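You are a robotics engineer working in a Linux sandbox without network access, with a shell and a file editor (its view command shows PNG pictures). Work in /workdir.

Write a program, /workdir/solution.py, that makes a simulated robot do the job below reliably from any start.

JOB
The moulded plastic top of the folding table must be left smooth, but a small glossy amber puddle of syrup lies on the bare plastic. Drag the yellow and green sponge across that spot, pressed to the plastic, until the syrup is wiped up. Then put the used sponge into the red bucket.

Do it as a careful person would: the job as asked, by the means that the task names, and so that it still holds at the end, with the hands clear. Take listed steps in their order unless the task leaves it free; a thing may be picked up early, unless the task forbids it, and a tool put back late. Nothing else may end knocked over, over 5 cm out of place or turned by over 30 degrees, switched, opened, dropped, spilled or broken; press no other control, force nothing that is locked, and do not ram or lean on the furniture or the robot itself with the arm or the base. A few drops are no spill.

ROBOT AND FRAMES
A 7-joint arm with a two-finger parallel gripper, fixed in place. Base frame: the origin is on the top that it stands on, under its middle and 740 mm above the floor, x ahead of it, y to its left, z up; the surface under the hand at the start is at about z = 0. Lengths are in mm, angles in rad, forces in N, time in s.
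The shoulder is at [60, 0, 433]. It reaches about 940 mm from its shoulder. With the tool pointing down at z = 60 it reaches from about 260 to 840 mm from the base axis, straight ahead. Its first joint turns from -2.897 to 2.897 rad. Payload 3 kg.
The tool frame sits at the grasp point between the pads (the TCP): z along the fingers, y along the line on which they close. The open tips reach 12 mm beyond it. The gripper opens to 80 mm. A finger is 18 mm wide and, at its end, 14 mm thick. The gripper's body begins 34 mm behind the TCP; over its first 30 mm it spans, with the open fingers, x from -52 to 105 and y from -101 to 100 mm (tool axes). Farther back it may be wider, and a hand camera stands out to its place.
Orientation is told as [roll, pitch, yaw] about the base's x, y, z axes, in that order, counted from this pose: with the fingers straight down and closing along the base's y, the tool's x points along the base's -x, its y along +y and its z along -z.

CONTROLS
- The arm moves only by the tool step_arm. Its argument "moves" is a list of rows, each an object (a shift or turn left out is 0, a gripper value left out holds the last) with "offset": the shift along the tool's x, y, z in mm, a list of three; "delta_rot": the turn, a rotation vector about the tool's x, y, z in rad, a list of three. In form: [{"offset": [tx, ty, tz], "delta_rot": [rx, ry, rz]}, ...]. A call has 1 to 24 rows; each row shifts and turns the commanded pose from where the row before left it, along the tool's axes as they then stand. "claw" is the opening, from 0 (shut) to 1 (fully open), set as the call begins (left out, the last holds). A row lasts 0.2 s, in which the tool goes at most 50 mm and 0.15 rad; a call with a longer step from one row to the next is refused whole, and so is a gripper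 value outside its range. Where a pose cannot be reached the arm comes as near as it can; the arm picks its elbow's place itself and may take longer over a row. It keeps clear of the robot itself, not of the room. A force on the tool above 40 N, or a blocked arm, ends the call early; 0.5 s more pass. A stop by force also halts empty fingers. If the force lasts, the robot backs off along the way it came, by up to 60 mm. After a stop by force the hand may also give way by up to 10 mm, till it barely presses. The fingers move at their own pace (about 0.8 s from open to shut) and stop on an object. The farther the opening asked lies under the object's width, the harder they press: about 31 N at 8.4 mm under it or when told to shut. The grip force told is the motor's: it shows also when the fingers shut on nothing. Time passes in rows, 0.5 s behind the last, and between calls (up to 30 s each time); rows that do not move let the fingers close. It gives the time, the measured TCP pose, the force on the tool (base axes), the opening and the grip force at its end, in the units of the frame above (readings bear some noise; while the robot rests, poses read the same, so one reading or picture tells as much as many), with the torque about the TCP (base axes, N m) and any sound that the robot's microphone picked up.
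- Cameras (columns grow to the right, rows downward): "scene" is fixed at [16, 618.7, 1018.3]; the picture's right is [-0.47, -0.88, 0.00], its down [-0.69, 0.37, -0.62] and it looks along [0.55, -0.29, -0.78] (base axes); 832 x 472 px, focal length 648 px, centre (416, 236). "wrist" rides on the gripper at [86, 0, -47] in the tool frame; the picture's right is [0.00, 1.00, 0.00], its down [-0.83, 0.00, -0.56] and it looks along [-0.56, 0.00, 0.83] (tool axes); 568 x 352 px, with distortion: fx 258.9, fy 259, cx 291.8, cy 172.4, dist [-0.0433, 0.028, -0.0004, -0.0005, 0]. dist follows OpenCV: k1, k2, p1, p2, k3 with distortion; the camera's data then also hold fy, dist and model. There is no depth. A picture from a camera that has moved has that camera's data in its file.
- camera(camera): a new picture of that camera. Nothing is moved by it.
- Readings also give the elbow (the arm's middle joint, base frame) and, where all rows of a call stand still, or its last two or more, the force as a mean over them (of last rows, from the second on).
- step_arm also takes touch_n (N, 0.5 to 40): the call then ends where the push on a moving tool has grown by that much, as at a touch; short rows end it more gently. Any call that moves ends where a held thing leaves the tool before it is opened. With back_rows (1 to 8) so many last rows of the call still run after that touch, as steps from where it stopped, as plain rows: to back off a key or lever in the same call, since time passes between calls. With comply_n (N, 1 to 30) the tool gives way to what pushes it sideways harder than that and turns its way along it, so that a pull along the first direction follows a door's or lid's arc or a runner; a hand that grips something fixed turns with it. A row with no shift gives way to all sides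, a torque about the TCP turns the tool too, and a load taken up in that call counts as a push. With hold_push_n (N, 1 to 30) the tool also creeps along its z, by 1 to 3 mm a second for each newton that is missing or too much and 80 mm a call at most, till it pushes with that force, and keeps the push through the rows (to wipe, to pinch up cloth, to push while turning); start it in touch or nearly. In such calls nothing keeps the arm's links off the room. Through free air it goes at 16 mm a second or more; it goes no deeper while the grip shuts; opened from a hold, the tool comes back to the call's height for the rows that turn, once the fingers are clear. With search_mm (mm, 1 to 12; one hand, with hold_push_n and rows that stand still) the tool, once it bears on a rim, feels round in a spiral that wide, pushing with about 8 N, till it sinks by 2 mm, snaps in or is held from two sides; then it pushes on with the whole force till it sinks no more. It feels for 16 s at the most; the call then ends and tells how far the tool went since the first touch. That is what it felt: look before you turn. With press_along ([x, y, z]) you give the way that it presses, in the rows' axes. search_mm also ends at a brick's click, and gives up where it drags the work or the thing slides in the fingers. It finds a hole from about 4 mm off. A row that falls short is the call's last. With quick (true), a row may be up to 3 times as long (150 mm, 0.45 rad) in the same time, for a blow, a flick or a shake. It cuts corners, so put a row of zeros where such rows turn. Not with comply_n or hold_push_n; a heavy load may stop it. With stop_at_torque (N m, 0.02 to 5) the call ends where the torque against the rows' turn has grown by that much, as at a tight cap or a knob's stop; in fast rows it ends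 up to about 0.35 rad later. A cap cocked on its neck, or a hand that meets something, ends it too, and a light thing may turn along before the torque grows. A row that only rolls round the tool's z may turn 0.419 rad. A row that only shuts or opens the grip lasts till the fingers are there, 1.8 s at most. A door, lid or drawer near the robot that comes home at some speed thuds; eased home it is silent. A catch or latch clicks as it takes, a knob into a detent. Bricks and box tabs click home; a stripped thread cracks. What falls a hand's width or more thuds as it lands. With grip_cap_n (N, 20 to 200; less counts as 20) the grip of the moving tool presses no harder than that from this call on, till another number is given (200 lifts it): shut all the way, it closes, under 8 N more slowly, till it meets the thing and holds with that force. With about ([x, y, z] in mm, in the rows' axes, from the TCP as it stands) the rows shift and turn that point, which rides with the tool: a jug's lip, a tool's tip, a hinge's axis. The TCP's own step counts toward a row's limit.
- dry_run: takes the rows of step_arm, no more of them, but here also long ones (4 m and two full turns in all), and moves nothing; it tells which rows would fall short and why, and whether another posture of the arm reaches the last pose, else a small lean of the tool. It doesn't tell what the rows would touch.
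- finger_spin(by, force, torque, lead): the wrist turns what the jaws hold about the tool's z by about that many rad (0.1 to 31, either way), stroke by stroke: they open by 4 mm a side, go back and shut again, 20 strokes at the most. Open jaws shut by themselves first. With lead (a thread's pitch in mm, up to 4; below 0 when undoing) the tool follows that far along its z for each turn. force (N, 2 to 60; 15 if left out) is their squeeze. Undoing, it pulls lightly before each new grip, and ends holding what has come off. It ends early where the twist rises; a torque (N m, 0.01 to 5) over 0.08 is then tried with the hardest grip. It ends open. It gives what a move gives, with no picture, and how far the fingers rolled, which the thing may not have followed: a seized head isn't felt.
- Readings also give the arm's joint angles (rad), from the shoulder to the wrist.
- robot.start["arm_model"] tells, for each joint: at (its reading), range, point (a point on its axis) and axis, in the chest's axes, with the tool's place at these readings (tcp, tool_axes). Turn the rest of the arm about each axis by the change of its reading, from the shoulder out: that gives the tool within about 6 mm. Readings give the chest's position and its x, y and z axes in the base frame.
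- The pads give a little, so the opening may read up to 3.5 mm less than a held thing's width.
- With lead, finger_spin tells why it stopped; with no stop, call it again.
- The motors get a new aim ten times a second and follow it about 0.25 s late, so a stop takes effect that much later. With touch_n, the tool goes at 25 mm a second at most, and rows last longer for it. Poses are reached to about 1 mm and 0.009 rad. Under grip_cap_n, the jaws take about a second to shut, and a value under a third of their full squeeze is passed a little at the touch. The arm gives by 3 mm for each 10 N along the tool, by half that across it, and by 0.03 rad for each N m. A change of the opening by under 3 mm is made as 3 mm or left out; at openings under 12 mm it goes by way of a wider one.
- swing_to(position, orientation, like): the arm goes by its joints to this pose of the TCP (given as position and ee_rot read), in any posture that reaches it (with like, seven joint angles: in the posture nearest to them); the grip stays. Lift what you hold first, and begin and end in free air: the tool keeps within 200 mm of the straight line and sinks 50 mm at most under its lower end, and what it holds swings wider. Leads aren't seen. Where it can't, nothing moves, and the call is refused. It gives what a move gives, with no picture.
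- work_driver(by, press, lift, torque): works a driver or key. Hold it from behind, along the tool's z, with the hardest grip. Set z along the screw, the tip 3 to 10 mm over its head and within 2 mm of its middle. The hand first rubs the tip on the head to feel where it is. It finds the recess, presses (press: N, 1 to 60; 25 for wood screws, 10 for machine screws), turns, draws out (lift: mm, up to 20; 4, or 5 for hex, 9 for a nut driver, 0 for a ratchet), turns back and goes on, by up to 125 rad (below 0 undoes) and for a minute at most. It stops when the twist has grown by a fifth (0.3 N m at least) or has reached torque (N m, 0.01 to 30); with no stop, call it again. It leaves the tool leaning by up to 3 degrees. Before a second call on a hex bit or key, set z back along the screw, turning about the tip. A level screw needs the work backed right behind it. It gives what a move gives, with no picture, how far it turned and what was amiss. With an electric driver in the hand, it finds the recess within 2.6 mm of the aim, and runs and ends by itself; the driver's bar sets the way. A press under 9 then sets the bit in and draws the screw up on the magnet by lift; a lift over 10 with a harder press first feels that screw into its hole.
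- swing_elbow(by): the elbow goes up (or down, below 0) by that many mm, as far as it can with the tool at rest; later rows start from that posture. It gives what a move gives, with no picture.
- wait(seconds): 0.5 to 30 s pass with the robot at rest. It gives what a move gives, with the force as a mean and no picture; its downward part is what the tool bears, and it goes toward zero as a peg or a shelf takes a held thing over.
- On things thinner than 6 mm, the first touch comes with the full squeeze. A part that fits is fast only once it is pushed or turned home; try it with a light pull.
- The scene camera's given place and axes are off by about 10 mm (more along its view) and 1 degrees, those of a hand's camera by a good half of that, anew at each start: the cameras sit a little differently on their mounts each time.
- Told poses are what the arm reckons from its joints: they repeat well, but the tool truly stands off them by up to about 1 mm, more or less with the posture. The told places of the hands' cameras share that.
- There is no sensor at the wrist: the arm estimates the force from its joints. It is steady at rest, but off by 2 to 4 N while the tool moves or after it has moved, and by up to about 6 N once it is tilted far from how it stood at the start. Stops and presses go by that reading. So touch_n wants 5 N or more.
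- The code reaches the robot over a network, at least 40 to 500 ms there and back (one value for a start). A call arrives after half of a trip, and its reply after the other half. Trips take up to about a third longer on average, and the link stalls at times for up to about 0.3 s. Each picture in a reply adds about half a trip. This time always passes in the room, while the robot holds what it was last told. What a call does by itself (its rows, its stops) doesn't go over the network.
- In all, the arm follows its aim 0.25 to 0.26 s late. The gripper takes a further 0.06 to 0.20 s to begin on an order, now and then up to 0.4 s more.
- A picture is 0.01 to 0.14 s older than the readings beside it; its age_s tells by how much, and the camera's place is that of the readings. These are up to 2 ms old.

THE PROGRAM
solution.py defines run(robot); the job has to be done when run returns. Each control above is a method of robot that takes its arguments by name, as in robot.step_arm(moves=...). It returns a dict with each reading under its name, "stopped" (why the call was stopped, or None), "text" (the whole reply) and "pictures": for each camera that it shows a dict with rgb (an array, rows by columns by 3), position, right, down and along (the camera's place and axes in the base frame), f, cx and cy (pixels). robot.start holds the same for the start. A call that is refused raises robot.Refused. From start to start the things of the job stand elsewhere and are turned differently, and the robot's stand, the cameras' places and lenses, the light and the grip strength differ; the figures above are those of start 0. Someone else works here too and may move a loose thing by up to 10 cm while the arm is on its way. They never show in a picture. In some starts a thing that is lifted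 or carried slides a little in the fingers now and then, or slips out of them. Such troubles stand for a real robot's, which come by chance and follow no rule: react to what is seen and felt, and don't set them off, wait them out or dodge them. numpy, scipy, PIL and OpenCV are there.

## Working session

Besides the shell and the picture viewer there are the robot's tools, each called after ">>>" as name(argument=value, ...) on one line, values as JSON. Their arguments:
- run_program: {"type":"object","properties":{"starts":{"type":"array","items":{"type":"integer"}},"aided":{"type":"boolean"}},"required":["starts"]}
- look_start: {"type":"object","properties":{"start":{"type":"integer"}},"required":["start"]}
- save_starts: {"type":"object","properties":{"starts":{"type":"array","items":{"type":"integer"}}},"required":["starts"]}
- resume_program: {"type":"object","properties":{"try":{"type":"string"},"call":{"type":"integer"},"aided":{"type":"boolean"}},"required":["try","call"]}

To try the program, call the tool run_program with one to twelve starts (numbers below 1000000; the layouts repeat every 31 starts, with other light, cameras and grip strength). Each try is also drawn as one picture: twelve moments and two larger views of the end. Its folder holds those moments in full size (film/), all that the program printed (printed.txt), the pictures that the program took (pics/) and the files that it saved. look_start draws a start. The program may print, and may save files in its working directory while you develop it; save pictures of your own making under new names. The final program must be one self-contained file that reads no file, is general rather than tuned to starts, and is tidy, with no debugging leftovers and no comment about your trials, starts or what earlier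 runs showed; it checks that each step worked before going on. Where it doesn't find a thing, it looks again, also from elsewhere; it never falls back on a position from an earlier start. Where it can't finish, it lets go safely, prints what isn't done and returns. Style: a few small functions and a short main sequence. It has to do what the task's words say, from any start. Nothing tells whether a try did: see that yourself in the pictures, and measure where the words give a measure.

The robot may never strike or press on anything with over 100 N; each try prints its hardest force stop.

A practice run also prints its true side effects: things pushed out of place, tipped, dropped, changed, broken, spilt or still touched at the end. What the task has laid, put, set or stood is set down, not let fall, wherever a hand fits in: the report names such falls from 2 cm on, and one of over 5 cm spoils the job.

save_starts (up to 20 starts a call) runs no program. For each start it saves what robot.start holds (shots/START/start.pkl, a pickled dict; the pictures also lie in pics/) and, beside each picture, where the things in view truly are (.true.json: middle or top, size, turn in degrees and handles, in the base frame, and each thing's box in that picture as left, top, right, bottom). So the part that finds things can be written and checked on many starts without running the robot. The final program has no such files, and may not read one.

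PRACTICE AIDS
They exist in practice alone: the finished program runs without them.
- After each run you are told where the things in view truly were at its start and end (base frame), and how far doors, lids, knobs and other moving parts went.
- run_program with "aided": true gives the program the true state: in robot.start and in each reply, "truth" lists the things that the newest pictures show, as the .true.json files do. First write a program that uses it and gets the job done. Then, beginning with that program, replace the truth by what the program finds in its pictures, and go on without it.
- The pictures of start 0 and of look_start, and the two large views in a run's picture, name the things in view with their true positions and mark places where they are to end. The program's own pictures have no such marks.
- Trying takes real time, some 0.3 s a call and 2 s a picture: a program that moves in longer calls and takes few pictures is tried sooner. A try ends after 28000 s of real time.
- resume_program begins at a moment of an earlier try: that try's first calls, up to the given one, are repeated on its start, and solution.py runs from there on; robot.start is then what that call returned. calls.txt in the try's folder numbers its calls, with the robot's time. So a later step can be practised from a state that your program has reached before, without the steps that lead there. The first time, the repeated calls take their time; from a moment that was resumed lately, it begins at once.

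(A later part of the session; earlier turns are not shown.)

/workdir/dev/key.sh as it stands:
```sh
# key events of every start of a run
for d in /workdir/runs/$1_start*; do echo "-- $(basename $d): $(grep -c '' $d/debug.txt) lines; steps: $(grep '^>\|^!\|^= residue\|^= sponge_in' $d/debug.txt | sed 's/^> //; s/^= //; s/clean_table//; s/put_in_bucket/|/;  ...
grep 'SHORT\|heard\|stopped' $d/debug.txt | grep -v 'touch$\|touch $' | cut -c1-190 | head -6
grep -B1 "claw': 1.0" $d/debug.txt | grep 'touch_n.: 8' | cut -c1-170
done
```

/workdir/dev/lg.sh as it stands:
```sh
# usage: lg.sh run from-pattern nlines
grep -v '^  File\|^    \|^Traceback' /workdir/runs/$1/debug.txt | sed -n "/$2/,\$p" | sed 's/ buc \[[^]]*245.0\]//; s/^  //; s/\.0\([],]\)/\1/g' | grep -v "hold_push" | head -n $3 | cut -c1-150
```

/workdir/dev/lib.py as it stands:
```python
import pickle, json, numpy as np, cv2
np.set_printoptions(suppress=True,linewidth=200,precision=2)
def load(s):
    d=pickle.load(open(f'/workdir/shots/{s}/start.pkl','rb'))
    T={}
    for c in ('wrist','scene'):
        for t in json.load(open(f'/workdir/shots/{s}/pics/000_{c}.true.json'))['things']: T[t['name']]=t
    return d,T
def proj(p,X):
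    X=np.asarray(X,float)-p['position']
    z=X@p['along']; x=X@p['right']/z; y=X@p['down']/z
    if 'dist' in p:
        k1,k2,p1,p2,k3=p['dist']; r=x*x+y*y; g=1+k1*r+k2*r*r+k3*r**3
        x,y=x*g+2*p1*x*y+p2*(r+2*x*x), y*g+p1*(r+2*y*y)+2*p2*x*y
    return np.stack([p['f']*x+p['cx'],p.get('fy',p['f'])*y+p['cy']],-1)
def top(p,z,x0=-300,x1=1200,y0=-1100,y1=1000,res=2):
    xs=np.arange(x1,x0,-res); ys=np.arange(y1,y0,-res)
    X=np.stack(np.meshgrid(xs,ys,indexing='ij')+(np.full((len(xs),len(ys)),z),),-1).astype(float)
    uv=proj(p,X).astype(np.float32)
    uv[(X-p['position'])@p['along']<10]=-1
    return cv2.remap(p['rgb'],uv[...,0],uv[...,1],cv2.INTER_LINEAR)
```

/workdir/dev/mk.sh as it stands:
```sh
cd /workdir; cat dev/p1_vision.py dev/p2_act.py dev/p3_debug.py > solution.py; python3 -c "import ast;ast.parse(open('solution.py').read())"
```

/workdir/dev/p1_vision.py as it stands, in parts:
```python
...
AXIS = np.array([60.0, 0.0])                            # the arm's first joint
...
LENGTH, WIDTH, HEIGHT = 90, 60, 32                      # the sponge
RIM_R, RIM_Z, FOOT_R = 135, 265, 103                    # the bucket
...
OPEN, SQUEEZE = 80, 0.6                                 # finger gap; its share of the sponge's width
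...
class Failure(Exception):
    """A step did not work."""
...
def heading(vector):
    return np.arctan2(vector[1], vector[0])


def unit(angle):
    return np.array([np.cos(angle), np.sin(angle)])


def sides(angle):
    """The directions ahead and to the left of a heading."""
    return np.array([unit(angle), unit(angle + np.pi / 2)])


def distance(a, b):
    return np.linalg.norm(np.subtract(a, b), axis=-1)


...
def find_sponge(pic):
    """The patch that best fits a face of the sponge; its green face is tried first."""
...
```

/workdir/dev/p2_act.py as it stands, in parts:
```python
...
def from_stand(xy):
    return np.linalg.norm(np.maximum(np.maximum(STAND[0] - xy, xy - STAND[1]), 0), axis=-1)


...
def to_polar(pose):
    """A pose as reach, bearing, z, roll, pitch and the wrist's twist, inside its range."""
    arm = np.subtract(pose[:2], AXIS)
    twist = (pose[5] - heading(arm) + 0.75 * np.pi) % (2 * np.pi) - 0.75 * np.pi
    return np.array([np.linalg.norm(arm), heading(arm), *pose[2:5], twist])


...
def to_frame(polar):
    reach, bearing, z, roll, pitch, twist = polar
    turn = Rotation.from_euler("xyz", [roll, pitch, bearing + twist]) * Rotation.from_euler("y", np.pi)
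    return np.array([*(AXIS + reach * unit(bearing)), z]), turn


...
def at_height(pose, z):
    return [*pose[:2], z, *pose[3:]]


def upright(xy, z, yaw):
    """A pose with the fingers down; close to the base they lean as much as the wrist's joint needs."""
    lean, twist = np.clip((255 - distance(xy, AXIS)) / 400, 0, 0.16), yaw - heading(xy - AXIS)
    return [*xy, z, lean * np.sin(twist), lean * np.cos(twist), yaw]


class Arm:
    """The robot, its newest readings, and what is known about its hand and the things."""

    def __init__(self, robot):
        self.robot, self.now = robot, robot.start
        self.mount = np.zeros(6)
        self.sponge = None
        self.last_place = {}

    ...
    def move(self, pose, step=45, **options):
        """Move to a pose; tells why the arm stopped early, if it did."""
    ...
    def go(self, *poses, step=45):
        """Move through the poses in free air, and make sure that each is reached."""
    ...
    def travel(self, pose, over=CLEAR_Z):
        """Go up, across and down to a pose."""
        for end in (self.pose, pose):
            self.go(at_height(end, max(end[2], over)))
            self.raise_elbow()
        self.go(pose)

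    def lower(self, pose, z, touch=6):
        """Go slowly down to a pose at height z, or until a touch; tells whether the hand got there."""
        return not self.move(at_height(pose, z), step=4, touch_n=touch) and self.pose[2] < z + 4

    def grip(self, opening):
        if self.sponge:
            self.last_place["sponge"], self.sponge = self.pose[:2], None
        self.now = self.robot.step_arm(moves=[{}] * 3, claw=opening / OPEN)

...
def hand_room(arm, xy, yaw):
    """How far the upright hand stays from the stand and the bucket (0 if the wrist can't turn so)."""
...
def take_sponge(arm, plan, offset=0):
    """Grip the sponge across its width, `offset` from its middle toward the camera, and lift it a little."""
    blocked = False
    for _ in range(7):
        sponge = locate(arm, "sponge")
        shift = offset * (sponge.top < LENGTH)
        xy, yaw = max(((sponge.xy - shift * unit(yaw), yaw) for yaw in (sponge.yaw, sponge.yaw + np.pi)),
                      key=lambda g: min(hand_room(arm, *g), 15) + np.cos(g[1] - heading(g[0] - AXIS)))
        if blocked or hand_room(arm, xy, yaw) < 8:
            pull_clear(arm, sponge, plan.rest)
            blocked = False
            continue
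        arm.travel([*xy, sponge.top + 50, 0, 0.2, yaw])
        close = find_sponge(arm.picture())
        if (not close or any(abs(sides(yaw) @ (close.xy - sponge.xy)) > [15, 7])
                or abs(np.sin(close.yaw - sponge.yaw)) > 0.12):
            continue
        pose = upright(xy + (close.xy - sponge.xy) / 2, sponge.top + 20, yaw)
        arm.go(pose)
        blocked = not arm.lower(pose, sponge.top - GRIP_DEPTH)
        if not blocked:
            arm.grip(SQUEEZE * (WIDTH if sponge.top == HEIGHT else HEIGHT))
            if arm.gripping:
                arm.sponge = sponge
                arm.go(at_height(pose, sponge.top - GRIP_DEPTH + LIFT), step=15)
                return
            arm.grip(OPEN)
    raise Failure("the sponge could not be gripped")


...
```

>>> run_program(starts=[21,0,23,24,25,26,28,29,32,34,37,44], aided=true)

```text
start 21: the program ran to its end; ended at 190 s after 102 calls; force stops 0; side effects: none; picture: runs/017_start21/film.png
truly, at the start (base frame, mm): sponge middle [420.0, -52.0, 16.0]; bucket middle [934.0, 41.0, 133.0], turned -81.0 degrees
truly, at the end (base frame, mm): sponge middle [905.0, 44.0, 20.0]; bucket middle [925.0, 46.0, 133.0], turned -83.0 degrees; bucket handle middle [794.0, 29.0, 238.0], turned to 93.0 degrees (shut 93.0, open -93.0)
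truly, parts that move: bucket handle turns from 93 (shut) to -93 (open) degrees: 93 at the start, 93 to 93 on the way, 93 at the end

start 0: the program ran to its end; ended at 186 s after 106 calls; force stops 0; side effects: none; picture: runs/017_start0/film.png
truly, at the start (base frame, mm): sponge middle [343.0, 241.0, 16.0]; bucket middle [627.0, 666.0, 133.0], turned -131.0 degrees; detergent bottle cap middle [453.0, -42.0, 174.0], turned -135.0 degrees; softener bottle cap middle [523.0, -113.0, 174.0], turned -135.0 degrees; detergent bottle middle [453.0, -42.0, 89.0], turned -135.0 degrees
truly, at the end (base frame, mm): sponge middle [617.0, 651.0, 20.0]; bucket middle [626.0, 664.0, 133.0], turned -132.0 degrees; bucket handle middle [527.0, 753.0, 238.0], turned to 93.0 degrees (shut 93.0, open -93.0)
truly, parts that move: bucket handle turns from 93 (shut) to -93 (open) degrees: 93 at the start, 93 to 93 on the way, 93 at the end

start 23: the program ran to its end; ended at 178 s after 104 calls; force stops 0; side effects: none; picture: runs/017_start23/film.png
truly, at the start (base frame, mm): sponge middle [246.0, 344.0, 16.0]; bucket middle [653.0, 682.0, 133.0], turned -45.0 degrees
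truly, at the end (base frame, mm): sponge middle [635.0, 662.0, 20.0]; bucket middle [644.0, 676.0, 133.0], turned -41.0 degrees; bucket handle middle [557.0, 576.0, 238.0], turned to 93.0 degrees (shut 93.0, open -93.0)
truly, parts that move: bucket handle turns from 93 (shut) to -93 (open) degrees: 93 at the start, 93 to 93 on the way, 93 at the end

start 24: the program ran to its end; ended at 181 s after 105 calls; force stops 0; side effects: none; picture: runs/017_start24/film.png
truly, at the start (base frame, mm): sponge middle [284.0, 322.0, 16.0]; bucket middle [697.0, 647.0, 133.0], turned 135.0 degrees
truly, at the end (base frame, mm): sponge middle [683.0, 634.0, 20.0]; bucket middle [695.0, 644.0, 133.0], turned 138.0 degrees; bucket handle middle [783.0, 743.0, 238.0], turned to 93.0 degrees (shut 93.0, open -93.0)
truly, parts that move: bucket handle turns from 93 (shut) to -93 (open) degrees: 93 at the start, 93 to 93 on the way, 93 at the end

start 25: the program ran to its end; ended at 182 s after 106 calls; force stops 0; side effects: none; picture: runs/017_start25/film.png
truly, at the start (base frame, mm): sponge middle [380.0, -157.0, 16.0]; bucket middle [718.0, -626.0, 133.0], turned 45.0 degrees; detergent bottle cap middle [28.0, -453.0, 174.0], turned 135.0 degrees
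truly, at the end (base frame, mm): sponge middle [704.0, -613.0, 20.0]; bucket middle [717.0, -623.0, 133.0], turned 48.0 degrees; bucket handle middle [816.0, -712.0, 238.0], turned to 93.0 degrees (shut 93.0, open -93.0)
truly, parts that move: bucket handle turns from 93 (shut) to -93 (open) degrees: 93 at the start, 93 to 93 on the way, 93 at the end

start 26: the program ran to its end; ended at 192 s after 106 calls; force stops 0; side effects: none; picture: runs/017_start26/film.png
truly, at the start (base frame, mm): sponge middle [260.0, 320.0, 16.0]; bucket middle [626.0, 647.0, 133.0], turned 135.0 degrees
truly, at the end (base frame, mm): sponge middle [615.0, 630.0, 20.0]; bucket middle [625.0, 645.0, 133.0], turned 138.0 degrees; bucket handle middle [714.0, 743.0, 238.0], turned to 93.0 degrees (shut 93.0, open -93.0)
truly, parts that move: bucket handle turns from 93 (shut) to -93 (open) degrees: 93 at the start, 93 to 93 on the way, 93 at the end

start 28: the program ran to its end; ended at 192 s after 110 calls; force stops 0; side effects: none; picture: runs/017_start28/film.png
truly, at the start (base frame, mm): sponge middle [392.0, 330.0, 16.0]; bucket middle [697.0, 647.0, 133.0], turned 135.0 degrees
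truly, at the end (base frame, mm): sponge middle [683.0, 636.0, 20.0]; bucket middle [695.0, 649.0, 133.0], turned 138.0 degrees; bucket handle middle [784.0, 748.0, 238.0], turned to 93.0 degrees (shut 93.0, open -93.0)
truly, parts that move: bucket handle turns from 93 (shut) to -93 (open) degrees: 93 at the start, 93 to 93 on the way, 93 at the end

start 29: the program ran to its end; ended at 180 s after 102 calls; force stops 0; side effects: none; picture: runs/017_start29/film.png
truly, at the start (base frame, mm): sponge middle [369.0, 15.0, 16.0]; bucket middle [958.0, 59.0, 133.0], turned 89.0 degrees
truly, at the end (base frame, mm): sponge middle [940.0, 41.0, 20.0]; bucket middle [959.0, 45.0, 133.0], turned 81.0 degrees; bucket handle middle [1090.0, 25.0, 238.0], turned to 93.0 degrees (shut 93.0, open -93.0)
truly, parts that move: bucket handle turns from 93 (shut) to -93 (open) degrees: 93 at the start, 93 to 93 on the way, 93 at the end

start 32: the program ran to its end; ended at 183 s after 101 calls; force stops 0; side effects: none; picture: runs/017_start32/film.png
truly, at the start (base frame, mm): sponge middle [98.0, -254.0, 16.0]; bucket middle [40.0, -892.0, 133.0], turned -172.0 degrees; detergent bottle cap middle [-350.0, -190.0, 174.0], turned 90.0 degrees
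truly, at the end (base frame, mm): sponge middle [39.0, -866.0, 20.0]; bucket middle [39.0, -883.0, 133.0], turned -174.0 degrees; bucket handle middle [26.0, -751.0, 238.0], turned to 93.0 degrees (shut 93.0, open -93.0)
truly, parts that move: bucket handle turns from 93 (shut) to -93 (open) degrees: 93 at the start, 93 to 93 on the way, 93 at the end

start 34: the program ran to its end; ended at 26 s after 21 calls; force stops 0; side effects: sponge was laid on the spill, not wiped over it; picture: runs/017_start34/film.png
truly, at the start (base frame, mm): sponge middle [175.0, 260.0, 16.0]; bucket middle [659.0, 709.0, 133.0], turned 43.0 degrees
truly, at the end (base frame, mm): sponge middle [175.0, 260.0, 16.0]; bucket middle [659.0, 709.0, 133.0], turned 43.0 degrees; detergent pod middle [254.0, 25.0, 14.0], turned -136.0 degrees; detergent pod middle [215.0, -14.0, 14.0], turned -133.0 degrees; pod tub middle [255.0, -14.0, 23.0], turned -135.0 degrees; detergent pod middle [294.0, -13.0, 14.0], turned -133.0 degrees
truly, parts that move: bucket handle turns from 93 (shut) to -93 (open) degrees: 93 at the start, 93 to 93 on the way, 93 at the end
Not done: wiping up the syrup and putting the sponge away (the hand does not fit in beside the sponge).

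start 37: the program ran to its end; ended at 213 s after 106 calls; force stops 0; side effects: none; picture: runs/017_start37/film.png
truly, at the start (base frame, mm): sponge middle [284.0, 112.0, 16.0]; bucket middle [622.0, 609.0, 133.0], turned 54.0 degrees
truly, at the end (base frame, mm): sponge middle [602.0, 597.0, 20.0]; bucket middle [610.0, 612.0, 133.0], turned 59.0 degrees; bucket handle middle [724.0, 544.0, 238.0], turned to 93.0 degrees (shut 93.0, open -93.0)
truly, parts that move: bucket handle turns from 93 (shut) to -93 (open) degrees: 93 at the start, 93 to 93 on the way, 93 at the end

start 44: the program ran to its end; ended at 217 s after 119 calls; force stops 0; side effects: none; picture: runs/017_start44/film.png
truly, at the start (base frame, mm): sponge middle [215.0, 177.0, 16.0]; bucket middle [651.0, 648.0, 133.0], turned -51.0 degrees
truly, at the end (base frame, mm): sponge middle [630.0, 618.0, 20.0]; bucket middle [642.0, 631.0, 133.0], turned -57.0 degrees; bucket handle middle [530.0, 559.0, 238.0], turned to 93.0 degrees (shut 93.0, open -93.0)
truly, parts that move: bucket handle turns from 93 (shut) to -93 (open) degrees: 93 at the start, 93 to 93 on the way, 93 at the end
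```

```bash
cd /workdir && sh dev/key.sh 017; cat runs/017_start34/debug.txt | cut -c1-170; python3 dev/chk.py 017
```

```text
-- 017_start0: 140 lines; steps:  take wipe lay residue 0 | slide take lower_into sponge_in True | slide 
  #88 t155 2r {'touch_n': 8} [472 474  56] [0.0, 0.41, 0.86] F [2 0 1] g38/7 q [ 0.3  1.4 -0.3  0.2] e508  
-- 017_start21: 136 lines; steps:  take wipe lay residue 0 | slide take lower_into sponge_in True | slide 
  #76 t134 3r {'claw': 0.45} [347  13  28] [-0.0, -0.0, 0.12] F [-2  1  2] g35/8 q [-0.1  2.8 -0.2  0.1] e620  stopped in row 2: the held thing left the tool
  #85 t159 3r {'touch_n': 8} [690  10  56] [0.0, 0.42, 0.02] F [-2  0  2] g35/7 q [ 0.2  1.3 -0.2  0.1] e510  
-- 017_start23: 138 lines; steps:  take wipe lay residue 0 | slide take lower_into sponge_in True | slide 
  #87 t149 3r {'touch_n': 8} [460 477  56] [0.0, 0.42, 0.88] F [ 2 -2  1] g37/6 q [ 0.2  1.4 -0.2  0.1] e515  
-- 017_start24: 139 lines; steps:  take wipe lay residue 0 | slide take lower_into sponge_in True | slide 
  #88 t152 2r {'touch_n': 8} [499 441  56] [0.0, 0.43, 0.8] F [-1 -1  0] g37/5 q [ 0.2  1.4 -0.2  0.1] e513  
-- 017_start25: 140 lines; steps:  take wipe lay residue 0 | slide take lower_into sponge_in True | slide 
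  #27 t34 3r {'claw': 0.45} [ 381 -156   29] [0.0, 0.0, -0.48] F [0 1 2] g38/6 q [-0.1  2.6 -0.3  0.3] e627  stopped in row 3: the held thing left the tool
  #28 t36 3r  [ 379 -156   49] [0.0, 0.0, -0.48] F [-1  1  1] g37/7 q [-0.1  2.7 -0.3  0.3] e647  stopped in row 3: the held thing left the tool
  #79 t128 3r  [ 307 -184   48] [0.0, -0.0, -0.74] F [0 0 1] g38/6 q [-0.2  2.8 -0.5  0.5] e644  stopped in row 3: the held thing left the tool
  #81 t131 8r  [ 308 -183  342] [0.0, -0.0, -0.74] F [ 1 -1  0] g38/5 q [ 0.3  2.9  0.3 -0.1] e727  stopped in row 8: the held thing left the tool
  #89 t153 2r {'touch_n': 8} [ 510 -430   56] [0.0, 0.42, -0.76] F [0 0 0] g37/6 q [ 0.2  1.4 -0.2  0.1] e516  
-- 017_start26: 140 lines; steps:  take wipe lay residue 0 | slide take lower_into sponge_in True | slide 
  #28 t39 3r {'claw': 0.45} [260 319  28] [-0.0, -0.0, 0.85] F [1 0 2] g38/6 q [-0.1  2.6 -0.2  0.4] e626  stopped in row 3: the held thing left the tool
  #88 t161 2r {'touch_n': 8} [464 474  56] [0.0, 0.42, 0.87] F [ 0 -1  2] g38/6 q [ 0.3  1.4 -0.3  0.1] e513  
-- 017_start28: 144 lines; steps:  take wipe lay residue 0 | slide take lower_into sponge_in True | slide 
  #92 t161 3r {'touch_n': 8} [501 440  57] [-0.01, 0.42, 0.78] F [0 0 0] g38/6 q [ 0.3  1.4 -0.3  0.2] e514  
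-- 017_start29: 136 lines; steps:  take wipe lay residue 0 | slide take lower_into sponge_in True | slide 
  #85 t150 3r {'touch_n': 8} [684  11  56] [-0.0, 0.42, 0.03] F [ 0 -1  0] g37/6 q [ 0.   1.4 -0.   0. ] e517  
-- 017_start32: 135 lines; steps:  take wipe lay residue 0 | slide take lower_into sponge_in True | slide 
  #84 t152 3r {'touch_n': 8} [  10 -622   56] [-0.0, 0.42, -1.65] F [ 4  0 -2] g37/6 q [ 0.2  1.4 -0.2  0.1] e515  
-- 017_start34: 41 lines; steps:  take pull_clear ! pull_clear the hand does not fit in beside the sponge ! take the hand does not fit in beside the sponge !  the hand does not fit in beside the sponge let_go 
-- 017_start37: 140 lines; steps:  take wipe lay residue 0 | slide take lower_into sponge_in True | slide 
  #88 t178 3r {'touch_n': 8} [493 450  56] [0.0, 0.42, 0.8] F [0 0 0] g37/6 q [ 0.3  1.4 -0.3  0.1] e511  
-- 017_start44: 155 lines; steps:  take pull_clear wipe lay residue 0 | slide take lower_into sponge_in True | slide 
  #102 t188 3r {'touch_n': 8} [496 446  56] [0.0, 0.42, 0.8] F [0 0 2] g37/6 q [ 0.2  1.4 -0.2  0.1] e514  
= find_syrup [351.2 357.2]
= find_sponge None
= find_bucket None
= find_syrup [378.5 350. ]
= find_sponge (array([199.8, 252.5]), 2.28, 32, True)
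= find_bucket [685.1 714.1]
  #1 t3 11r  [409 383 309] [0.0, 0.35, 0.84] F [ 0 -1 -2] g80/0 q [-0.1  2.   0.  -0. ] e718  
  #2 pic[0] w spo [175.0, 260.0, 16.0] buc [659.0, 709.0, 133.0] y43.0 t0 buc [659.0, 709.0, 245.0]
= find_syrup [349.4 354.6]
  #3 pic[1] w spo [175.0, 260.0, 16.0] buc [659.0, 709.0, 133.0] y43.0 t0 buc [659.0, 709.0, 245.0]
  #4 t6 10r  [316 247 310] [-0.0, 0.35, -0.32] F [ 0 -1  0] g80/0 q [-0.2  2.7  0.3  0.8] e758  
  #5 pic[2] w spo [175.0, 260.0, 16.0] buc [659.0, 709.0, 133.0] y43.0 t0
  #6 t9 13r  [366 397 440] [-0.0, 0.35, 1.18] F [1 0 0] g80/0 q [-0.1  1.9 -0.1 -0.2] e743  
  #7 pic[3] w spo [175.0, 260.0, 16.0] buc [659.0, 709.0, 133.0] y43.0 t0
  #8 t12 12r  [273 331 310] [-0.0, 0.34, 2.59] F [ 0 -1  0] g80/0 q [-0.   2.7 -0.5 -1.1] e760  
  #9 t13 0r {'by': 300} [273 331 310] [0.0, 0.34, 2.59] F [ 0 -1 -1] g80/0 q [-0.   2.7 -0.5 -1.1] e760  
  #10 pic[4] w spo [175.0, 260.0, 16.0] buc [659.0, 709.0, 133.0] y43.0 t0
  #11 t14 0r {'by': 300} [273 331 310] [0.0, 0.34, 2.59] F [ 0 -1 -1] g80/0 q [-0.   2.7 -0.5 -1.1] e760  
  #12 t17 12r  [255 266 340] [-0.0, 0.35, 1.29] F [ 0 -1 -1] g80/0 q [-0.   2.6 -0.1 -0.2] e759  
  #13 pic[5] w spo [175.0, 260.0, 16.0] buc [659.0, 709.0, 133.0] y43.0 t0
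= mount_error (array([ -9.5,   2. , -13.2]), [-0.2, 0.47, 0.21])
  #14 t20 5r  [378 389 310] [-0.0, 0.35, 0.89] F [ 0 -2  0] g80/0 q [-0.   2.1  0.  -0. ] e725  
  #15 pic[7] w spo [175.0, 260.0, 16.0] buc [659.0, 709.0, 133.0] y43.0 t0 buc [659.0, 709.0, 245.0]
= find_syrup [353.2 350.6]
  #16 t22 8r  [552 559 440] [0.0, 0.0, 0.85] F [-1 -1 -1] g80/0 q [-0.1  1.   0.1 -0. ] e624  
  #17 pic[8] w spo [175.0, 260.0, 16.0] buc [659.0, 709.0, 133.0] y43.0 t0 buc [659.0, 709.0, 245.0]
= find_bucket [659.1 700.7]
  #18 t25 11r  [249 235 398] [0.0, 0.35, 0.89] F [-1  0  0] g80/0 q [-0.1  2.6 -0.   0. ] e749  
  #19 pic[9] w spo [175.0, 260.0, 16.0] buc [659.0, 709.0, 133.0] y43.0 t0
= find_sponge (array([174.6, 257.3]), 2.25, 32, True)
= free_spot [366.3 204.1]
> clean_table
> take_sponge
  #20 t26 4r  [222 292 310] [-0.0, 0.35, 1.06] F [ 0 -1  0] g80/0 q [ 0.   2.6  0.  -0. ] e760  
  #21 pic[10] w spo [175.0, 260.0, 16.0] buc [659.0, 709.0, 133.0] y43.0 t0
= find_sponge (array([176.1, 258. ]), 2.24, 32, True)
> pull_clear
! pull_clear the hand does not fit in beside the sponge
! take_sponge the hand does not fit in beside the sponge
! clean_table the hand does not fit in beside the sponge
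> let_go
runs/017_start0 sponge err [0.3 1.5 0.7 0.6 0.7 0.7 1.3 2.1] bucket err [3.6 3.6 1.4 2.4 1.3 1.7 1.3 3.6]
runs/017_start21 sponge err [1.  0.8 0.8 1.4 1.  1.8 2.1 2.6] bucket err [6.1 6.2 1.5 3.6 1.4 2.9 1.2 5.5]
runs/017_start23 sponge err [0.4 4.1 2.4 1.8 2.  0.8 4.  0.7 4.4] bucket err [8.6 8.4 1.  5.5 1.4 3.9 1.5 8. ]
runs/017_start24 sponge err [1.5 0.3 0.5 1.5 5.3 1.9 5.5] bucket err [3.5 7.1 2.9 5.9 2.9 3.6 3.2 3.1]
runs/017_start25 sponge err [1.4 0.7 0.7 0.3 1.7 1.  2.6] bucket err [1.9 1.7 1.3 4.3 1.4 1.7 1.  1.3]
runs/017_start26 sponge err [1.8 2.9 2.7 2.8 1.5 2.2 1.  3.3] bucket err [1.7 4.8 0.8 3.5 0.9 1.  0.9 5. ]
runs/017_start28 sponge err [0.7 1.4 1.1 1.2 1.2 0.9 0.5 0.7 0.7] bucket err [1.8 1.6 0.3 4.6 0.3 0.7 0.2 1.9]
runs/017_start29 sponge err [0.4 0.9 1.5 1.1 1.2 2.3 1.2 2.5] bucket err [0.8 0.5 0.5 4.  0.7 1.5 0.4 1.3]
runs/017_start32 sponge err [0.7 1.1 1.3 0.8 1.6 1.  1.6] bucket err [7.8 7.4 0.8 3.4 1.  2.9 1.1 7. ]
runs/017_start34 sponge err [2.5 1.  2.7 2.7 2.3] bucket err [8.3]
runs/017_start37 sponge err [1.9 1.7 2.4 1.7 0.5 1.2 0.3] bucket err [4.8 4.9 2.5 3.7 2.4 3.1 2.7 4.4]
runs/017_start44 sponge err [0.6 0.9 1.1 1.1 0.8 0.4 0.9 1.  0.9] bucket err [6.4 6.5 0.8 3.7 0.8 3.3 1.  6. ]
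```

View /workdir/runs/017_start34/film.png

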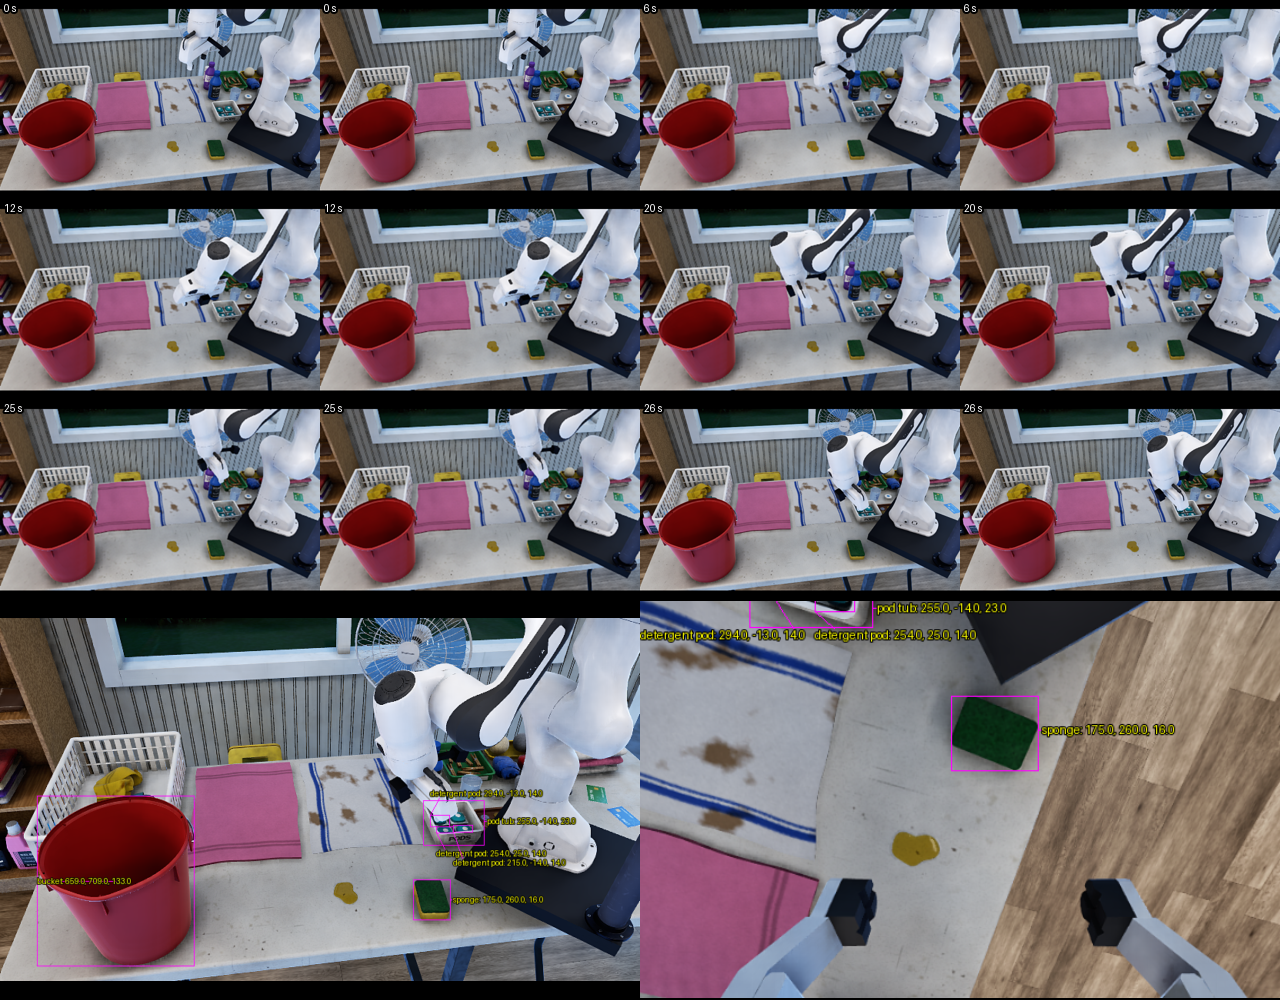

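```bash
cd /workdir && ls runs | grep 'start3$'; grep -n "" runs/010_start3/debug.txt | sed -n '25,60p' | cut -c1-170; grep -n -A32 "^def hand_room" runs/010_start3/solution.py; sh dev/lg.sh 017_start44 pull_clear 24
```

```text
009_start3
010_start3
25:  #15 t18 13r  [325 234 310] [0.0, 0.35, -0.35] F [ 0  2 -1] g80/0 q [0.2 2.7 0.4 0.7] e758  
26:  #16 pic[9] w spo [175.0, 260.0, 16.0] buc [659.0, 709.0, 133.0] y43.0 t0
27:  #17 t22 15r  [379 382 429] [0.0, 0.35, 1.15] F [-1  0  0] g80/0 q [ 0.4  2.  -0.1 -0.2] e743  
28:  #18 pic[10] w spo [175.0, 260.0, 16.0] buc [659.0, 709.0, 133.0] y43.0 t0
29:  #19 t26 14r  [284 321 311] [0.0, 0.36, 2.55] F [1 1 0] g80/0 q [ 0.4  2.7 -0.4 -1.2] e757  
30:  #20 pic[11] w spo [175.0, 260.0, 16.0] buc [659.0, 709.0, 133.0] y43.0 t0
31:  #21 t29 14r  [263 255 339] [0.0, 0.34, 1.25] F [0 1 1] g80/0 q [ 0.3  2.7  0.  -0.4] e756  
32:  #22 pic[12] w spo [175.0, 260.0, 16.0] buc [659.0, 709.0, 133.0] y43.0 t0
33:= mount_error (array([10.9, -0.5, 25.2]), [-0.07, 0.37, -0.28])
34:  #23 t32 7r  [391 374 310] [0.0, 0.36, 0.85] F [-1  0  1] g80/0 q [ 0.3  2.1 -0.1  0.1] e725  
35:  #24 pic[14] w spo [175.0, 260.0, 16.0] buc [659.0, 709.0, 133.0] y43.0 t0 buc [659.0, 709.0, 245.0]
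36:= find_syrup [353.  352.9]
37:= find_bucket [693.2 672. ]
38:= find_bucket None
39:  #25 t35 10r  [571 541 442] [0.0, -0.0, 0.81] F [-1  1  0] g80/0 q [ 0.3  1.  -0.2  0.1] e623  
40:  #26 pic[15] w spo [175.0, 260.0, 16.0] buc [659.0, 709.0, 133.0] y43.0 t0 buc [659.0, 709.0, 245.0]
41:= find_bucket [658.  706.5]
42:  #27 t37 4r  [542 569 440] [-0.0, 0.0, 0.87] F [2 0 0] g80/0 q [ 0.3  1.  -0.2  0.1] e618  
43:  #28 pic[16] w spo [175.0, 260.0, 16.0] buc [659.0, 709.0, 133.0] y43.0 t0 buc [659.0, 709.0, 245.0]
44:= find_bucket [654.8 704.6]
45:> plan_places
46:  #29 t40 13r  [252 235 398] [0.0, 0.35, 0.89] F [0 0 1] g80/0 q [ 0.3  2.6  0.1 -0.1] e745  
47:  #30 pic[17] w spo [175.0, 260.0, 16.0] buc [659.0, 709.0, 133.0] y43.0 t0
48:= find_sponge (array([175. , 258.8]), 2.26, 32, True)
49:= free_spot [366.5 206.4]
50:= plan_places (array([480.3, 501.2]), array([366.5, 206.4]))
51:= find_sponge (array([228.4, 231.5]), 2.25, 32, True)
52:= find_sponge None
53:> clean_table
54:> take_sponge
55:  #31 t43 6r  [255 268 310] [0.0, 0.35, 0.94] F [0 1 1] g80/0 q [ 0.4  2.7  0.1 -0.1] e757  
56:  #32 pic[18] w spo [175.0, 260.0, 16.0] buc [659.0, 709.0, 133.0] y43.0 t0
57:= find_sponge (array([174.9, 259. ]), 2.26, 32, True)
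58:  #33 t44 5r  [193 300 310] [0.0, 0.35, 1.16] F [ 0 -1  1] g80/0 q [ 0.5  2.7  0.1 -0.1] e756  
59:  #34 pic[19] w spo [175.0, 260.0, 16.0] buc [659.0, 709.0, 133.0] y43.0 t0
60:= find_sponge (array([174.3, 259.3]), 2.26, 32, True)
406:def hand_room(xy, yaw, bucket):
407-    """How far the upright hand stays from the stand and the bucket (0 if the wrist can't turn so)."""
408-    body = [(x, y) for x in (-32, 32) for y in range(-102, 103, 6)]
409-    camera = [(x, y) for x in range(-105, 56, 8) for y in (-30, 0, 30)]
410-    points = xy + np.array(body + camera) @ [unit(yaw), unit(yaw + np.pi / 2)]
411-    if not -1.6 < to_polar([*xy, 0, 0, 0, yaw])[5] < 3.2:
412-        return 0
413-    return min(from_stand(points).min(), distance(points, bucket.xy).min() - RIM_R - 20)
414-
415-
416-def pull_clear(arm, sponge, bucket, rest):
417-    """Draw the sponge out of a tight place, with the shut fingertips on its back."""
418-    away = unit(heading(rest - sponge.xy))
419-    xy = sponge.xy + 15 * away
420-    yaw = max(np.arange(0, 2 * np.pi, 0.1), key=lambda yaw: hand_room(xy, yaw, bucket))
421-    if hand_room(xy, yaw, bucket) < 4:
422-        raise Failure("the hand does not fit in beside the sponge")
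423-    arm.grip(0)
424-    arm.travel([*xy, sponge.top + 30, 0, 0, yaw])
425-    arm.lower(sponge.top + 4)
426-    end = xy + min(90, distance(rest, sponge.xy)) * away
427-    arm.move([*end, arm.pose[2], 0, 0, yaw], step=8)
428-    arm.go(at_height(arm.pose, sponge.top + 60))
429-    arm.grip(OPEN)
430-    return end
431-
432-
433-def take_sponge(arm, last, bucket, rest, offset=0):
434-    """Grip the sponge across its width, `offset` from its middle toward the camera, and lift it a little."""
435-    blocked = False
436-    for _ in range(6):
437-        sponge = locate(arm, find_sponge, "sponge", last)
438-        last, shift = sponge.xy, offset * (sponge.top < LENGTH)
> pull_clear
#22 t30 3r {'claw': 0.0} [252 228 310] [-0, 0.36, 0.87] F [1 0 0] g0/29 q [-0.3  2.8 -0.1  0.1] e756  
#23 t35 22r  [257 206 310] [0.02, -0.03, 3.1] F [0 1 0] g0/29 q [-0.7  3.  -0.6 -1.8] e696  
#24 t36 0r {'by': 300} [257 205 310] [0.02, -0.03, 3.1] F [0 2 0] g0/29 q [-0.2  3.  -0.2 -2.2] e732  
#25 t38 7r  [226 172  63] [0.03, -0.02, 3.1] F [1 0 1] g0/30 q [ 0.2  3.   0.3 -2.6] e655  
#26 t41 8r {'touch_n': 6} [226 172  40] [0.03, -0.02, 3.1] F [1 0 6] g0/29 q [ 0.2  2.9  0.3 -2.6] e626  
#27 t44 13r  [310 144  39] [0, -0.01, 3.1] F [-3  3  6] g0/29 q [ 0.1  2.8  0.1 -2.7] e635  
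#28 t45 3r  [311 142  90] [-0, -0.01, 3.1] F [ 2  0 -2] g0/29 q [ 0.1  2.9  0.1 -2.7] e690  
#29 t47 3r {'claw': 1.0} [311 142  90] [-0, -0.01, 3.1] F [ 2  0 -2] g80/0 q [ 0.1  2.9  0.1 -2.7] e689  
#30 t49 6r  [310 142 310] [-0, -0, 3.1] F [ 1  0 -2] g80/0 q [-0.1  3.  -0.1 -2.5] e733  
#31 t54 24r  [338 170 310] [0, 0.35, 0.54] F [0 0 0] g80/0 q [ 0.5  2.7  0.2 -0.1] e755  
#32 t55 0r {'by': 300} [338 170 310] [0, 0.35, 0.55] F [0 0 0] g80/0 q [ 0.5  2.7  0.2 -0.1] e755  
#33 pic[11] w spo [297, 149, 16] buc [651, 648, 133] y-51.0 t0
= find_sponge (array([296.6, 148.9]), 2.8, 32, True)
#34 t56 0r {'by': 300} [338 170 310] [0, 0.35, 0.55] F [0 0 0] g80/0 q [ 0.5  2.7  0.2 -0.1] e755  
#35 t58 9r  [296 149 310] [0, 0.2, -0.33] F [2 1 0] g80/0 q [0.5 2.9 0.5 0.4] e726  
#36 t60 0r {'by': 300} [297 149 310] [0, 0.2, -0.33] F [1 0 0] g80/0 q [0.1 3.  0.3 0.6] e740  
#37 t62 7r  [296 149  82] [0, 0.2, -0.34] F [ 0 -1  1] g80/0 q [0.3 2.8 0.9 0. ] e688  
#38 pic[12] w spo [297, 149, 16] buc [651, 648, 133] y-51.0 t0
= find_sponge (array([296.7, 149.8]), 2.8, 32, True)
#39 t63 3r  [296 149  52] [-0, 0, -0.34] F [ 0  0 -1] g80/0 q [ 0.6  2.8  1.  -0. ] e623  
#40 t66 8r {'touch_n': 6} [297 150  26] [-0, 0, -0.34] F [1 0 0] g80/0 q [0.5 2.8 0.8 0.1] e593  
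#41 t67 3r {'claw': 0.45} [297 150  27] [-0, -0, -0.34] F [0 0 1] g38/8 q [0.5 2.8 0.8 0.1] e595  
#42 t68 3r  [296 148  48] [0.01, 0, -0.34] F [ 0  1 -2] g37/7 q [0.6 2.8 0.9 0.1] e621  
```

```bash
cd /workdir && cat > dev/t_room.py <<'EOF'
import sys; sys.path.insert(0,'dev')
from lib import load
exec(open('dev/p1_vision.py').read()); exec(open('dev/p2_act.py').read())
np.set_printoptions(suppress=True,precision=1,linewidth=200)
class A: last_place={'bucket':np.array([2000,0.])}
for s in range(31):
    d,T=load(s); c=np.array(T['sponge']['centre'][:2]); sp=find_sponge(d['pictures']['scene']) or find_sponge(d['pictures']['wrist'])
    if not sp: print(s,'nosp',c); continue
    rooms=[hand_room(A,c,y) for y in (sp.yaw,sp.yaw+np.pi)]
    print(s,c,'yaw %.2f'%sp.yaw,'r %.0f'%distance(c,AXIS),'stand %.0f'%from_stand(c),np.array(rooms), 'best any', round(max(hand_room(A,c,y) for y in np.arange(0,6.28,.1)),1))
EOF
python3 dev/t_room.py
```

```text
0 [343. 241.] yaw 0.56 r 372 stand 196 [ 90.  133.9] best any 141.5
1 [  98. -254.] yaw 0.95 r 257 stand 124 [38.6 21.2] best any 68.1
2 [354. 255.] yaw 2.25 r 389 stand 209 [106.5   0. ] best any 154.3
3 [175. 260.] yaw 2.25 r 284 stand 50 [0. 0.] best any 4.2
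4 [380. 164.] yaw 1.91 r 360 stand 232 [125.2   0. ] best any 175.8
5 [316. 231.] yaw 1.73 r 345 stand 169 [68.3  0. ] best any 113.8
6 [284. 112.] yaw 1.03 r 250 stand 136 [32.2  0. ] best any 79.8
7 [379.  84.] yaw 0.41 r 330 stand 231 [122.7   0. ] best any 174.8
8 [ 181. -192.] yaw 3.09 r 227 stand 70 [0.  3.9] best any 18.2
9 [217. 401.] yaw 1.42 r 431 stand 196 [87.  0.] best any 140.7
10 [243. 328.] yaw 3.06 r 376 stand 145 [56.3 56.3] best any 90.8
11 [360.  82.] yaw 1.53 r 311 stand 212 [108.9   0. ] best any 155.8
12 [484.  92.] yaw 1.21 r 434 stand 336 [229.3   0. ] best any 279.8
13 [215. 177.] yaw 2.82 r 235 stand 67 [4.1 0. ] best any 10.8
14 [344.  41.] yaw 0.86 r 287 stand 196 [97.7  0. ] best any 139.8
15 [317. 218.] yaw 0.61 r 337 stand 169 [ 65.8 106.3] best any 114.1
16 [269. 396.] yaw 0.63 r 448 stand 215 [106.5 153.6] best any 160.2
17 [491. -10.] yaw 1.42 r 431 stand 343 [237.4   0. ] best any 286.8
18 [310. 424.] yaw 3.10 r 492 stand 262 [164.2 164.2] best any 207.2
19 [393.  15.] yaw 2.92 r 333 stand 245 [184.7 136. ] best any 188.8
20 [248. 353.] yaw 0.55 r 400 stand 168 [ 60.6 106. ] best any 113.2
21 [420. -52.] yaw 2.07 r 364 stand 272 [167.1 167.1] best any 213.3
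22 [279.   0.] yaw 2.76 r 219 stand 131 [63.7 22.3] best any 74.8
23 [246. 344.] yaw 0.95 r 391 stand 160 [ 54.9 104.7] best any 104.7
24 [284. 322.] yaw 1.87 r 392 stand 171 [64.6  0. ] best any 116.3
25 [ 380. -157.] yaw 2.65 r 356 stand 234 [171.6 125.3] best any 172.2
26 [260. 320.] yaw 0.83 r 377 stand 151 [48.  96.9] best any 96.8
27 [272. -21.] yaw 0.14 r 213 stand 124 [15.9  0. ] best any 67.8
28 [392. 330.] yaw 0.02 r 468 stand 268 [160.8 206.2] best any 213.5
29 [369.  15.] yaw 2.40 r 309 stand 221 [128.6 123.3] best any 164.8
30 [327. 213.] yaw 0.55 r 342 stand 179 [ 73.7 116.4] best any 124.1
```

```bash
cd /workdir && sh dev/lg.sh 010_start3 pull_clear 14; python3 - <<'EOF'
p='dev/p2_act.py'
s=open(p).read()
a=s.index('def upright'); b=s.index('class Arm')
s=s[:a]+'''def upright(xy, z, yaw, lean=0.0):
    """A pose with the fingers down, leaning away from the base as asked or as the wrist's joint needs."""
    lean, twist = np.clip((255 - distance(xy, AXIS)) / 400, lean, 0.25), yaw - heading(xy - AXIS)
    return [*xy, z, lean * np.sin(twist), lean * np.cos(twist), yaw]


'''+s[b:]
a=s.index('def hand_room'); b=s.index('def take_sponge')
s=s[:a]+'''def hand_room(arm, pose):
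    """How far the hand stays from the stand and the bucket (0 if the wrist can't turn so)."""
    body = [(x, y, -34) for x in (-32, 32) for y in range(-102, 103, 6)]
    camera = [(x, y, -34) for x in range(-55, 106, 8) for y in (-30, 0, 30)]
    polar = to_polar(pose)
    place, turn = to_frame(polar)
    points = (place + turn.apply(body + camera))[:, :2]
    room = min(from_stand(points).min(), distance(points, arm.last_place["bucket"]).min() - RIM_R - 20)
    return room if -1.6 < polar[5] < 3.2 else 0


def pull_clear(arm, sponge, goal):
    """Draw the sponge out of a tight place with the shut fingertips, pressing where it cannot roll."""
    away, axes = unit(heading(goal - sponge.xy)), sides(sponge.yaw)
    ahead = np.minimum([LENGTH / 2, WIDTH / 2] - [33, 44] * abs(axes @ away), [20, 8])
    xy = sponge.xy + (ahead * np.sign(axes @ away)) @ axes
    lean = 0.25 * (from_stand(xy) < 100)
    pose = max((upright(xy, sponge.top + 30, yaw, lean) for yaw in np.arange(0, 2 * np.pi, 0.1)),
               key=lambda pose: hand_room(arm, pose))
    if hand_room(arm, pose) < 4:
        raise Failure("the hand does not fit in beside the sponge")
    shift = np.clip(distance(goal, sponge.xy), 30, 90) * away
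    arm.grip(0)
    arm.travel(pose)
    arm.lower(pose, sponge.top + 6)
    arm.move(upright(xy + shift, arm.pose[2], pose[5], lean), step=8)
    arm.go(at_height(arm.pose, sponge.top + 60))
    arm.grip(OPEN)
    arm.last_place["sponge"] = sponge.xy + shift


'''+s[b:]
old=s[s.index("        xy, yaw = max(((sponge.xy - shift"):s.index("            pull_clear(arm, sponge, plan.rest)")]
new='''        pose = max((upright(sponge.xy - shift * unit(yaw), sponge.top, yaw) for yaw in sponge.yaw + [0, np.pi]),
                   key=lambda pose: min(hand_room(arm, pose), 15) + np.cos(to_polar(pose)[5]))
        xy, yaw = np.array(pose[:2]), pose[5]
        if blocked or hand_room(arm, pose) < 8:
'''
s=s.replace(old,new.replace("sponge.yaw + [0, np.pi]","np.add(sponge.yaw, [0, np.pi])"))
open(p,'w').write(s)
EOF
cat > dev/t_room.py <<'EOF'
import sys; sys.path.insert(0,'dev')
from lib import load
exec(open('dev/p1_vision.py').read()); exec(open('dev/p2_act.py').read())
np.set_printoptions(suppress=True,precision=1,linewidth=200)
class A: last_place={'bucket':np.array([2000,0.])}
def pull(c,yaw,goal):
    away, axes = unit(heading(goal - c)), sides(yaw)
    ahead = np.minimum([LENGTH / 2, WIDTH / 2] - [33, 44] * abs(axes @ away), [20, 8])
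    xy = c + (ahead * np.sign(axes @ away)) @ axes
    lean = 0.25 * (from_stand(xy) < 100)
    pose = max((upright(xy, 60, y, lean) for y in np.arange(0, 2 * np.pi, 0.1)), key=lambda pose: hand_room(A, pose))
    shift = np.clip(distance(goal, c), 30, 90) * away
    return np.array(pose), round(hand_room(A,pose),1), np.array([hand_room(A,upright(xy+f*shift,40,pose[5],lean)) for f in (.1,.3,.6,1)])
for s,goal in ((3,(366,204)),(8,(230,-330)),(13,(400,120))):
    d,T=load(s); c=np.array(T['sponge']['centre'][:2]); sp=find_sponge(d['pictures']['scene']) or find_sponge(d['pictures']['wrist'])
    print(s,c,[round(hand_room(A,upright(c,32,y)),1) for y in (sp.yaw,sp.yaw+np.pi)],pull(c,sp.yaw,np.array(goal)))
EOF
python3 dev/t_room.py; grep free_spot runs/015_start8/debug.txt runs/017_start44/debug.txt
```

```text
> pull_clear
#35 t47 3r {'claw': 0.0} [193 300 310] [0, 0.35, 1.16] F [ 0 -1  1] g0/27 q [ 0.5  2.7  0.1 -0.1] e756  
#36 t52 24r  [193 267 309] [0, 0.04, -2.52] F [1 1 1] g0/27 q [-0.1  3.  -0.2 -2.5] e735  
#37 t55 10r  [190 255  62] [0.01, 0, -2.18] F [2 0 1] g0/28 q [ 0.2  2.9  0.3 -3.2] e657  
#38 t57 8r {'touch_n': 6} [190 255  43] [0.01, 0, -2.18] F [0 1 4] g0/27 q [ 0.1  2.9  0.2 -3.2] e637  stopped in row 8: touch
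#39 t61 13r  [275 231  43] [0, 0, -2.18] F [-2  2  4] g0/27 q [ 0.   2.8  0.  -3.3] e641  
#40 t62 3r  [276 231  91] [-0, -0, -2.18] F [0 1 1] g0/27 q [ 0.   2.9  0.  -3.3] e690  
#41 t64 3r {'claw': 1.0} [276 231  91] [-0, -0, -2.18] F [0 1 1] g80/0 q [ 0.   2.9  0.  -3.3] e690  
= pull_clear [275.5 231.5]
#42 t69 24r  [296 254 310] [-0, 0.24, 1.87] F [1 0 1] g80/0 q [ 0.7  2.8  0.1 -1.1] e746  
#43 t72 11r  [306 265 310] [-0, 0.35, 0.82] F [1 0 1] g80/0 q [ 0.8  2.6  0.2 -0.1] e754  
#44 pic[20] w spo [259, 236, 16] buc [659, 709, 133] y43.0 t0
= find_sponge (array([258.6, 235.4]), 2.27, 32, True)
#45 t78 22r  [259 236  83] [-0, 0, 2.27] F [1 0 0] g80/0 q [-0.3  2.8 -0.9 -0.6] e676  
3 [175. 260.] [np.float64(0.0), 0] (array([190.1, 249.3,  60. ,   0. ,  -0.2,   4.1]), np.float64(12.2), array([ 9.6, 17.9, 44. ,  0. ]))
8 [ 181. -192.] [0, np.float64(5.6)] (array([ 201.5, -182.2,   60. ,    0. ,   -0.2,    2.2]), np.float64(31.5), array([ 38.8,  54.9,  80.6, 115.9]))
13 [215. 177.] [np.float64(5.3), np.float64(0.0)] (array([228.9, 180.7,  60. ,   0.2,  -0.2,   3.1]), np.float64(32.1), array([ 40.9,  58.6,  85. , 120. ]))
runs/015_start8/debug.txt:= free_spot [ 213. -309.]
runs/017_start44/debug.txt:= free_spot [309.6 143.4]
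```

```bash
cd /workdir && sh dev/mk.sh
```

```text
(no output)
```

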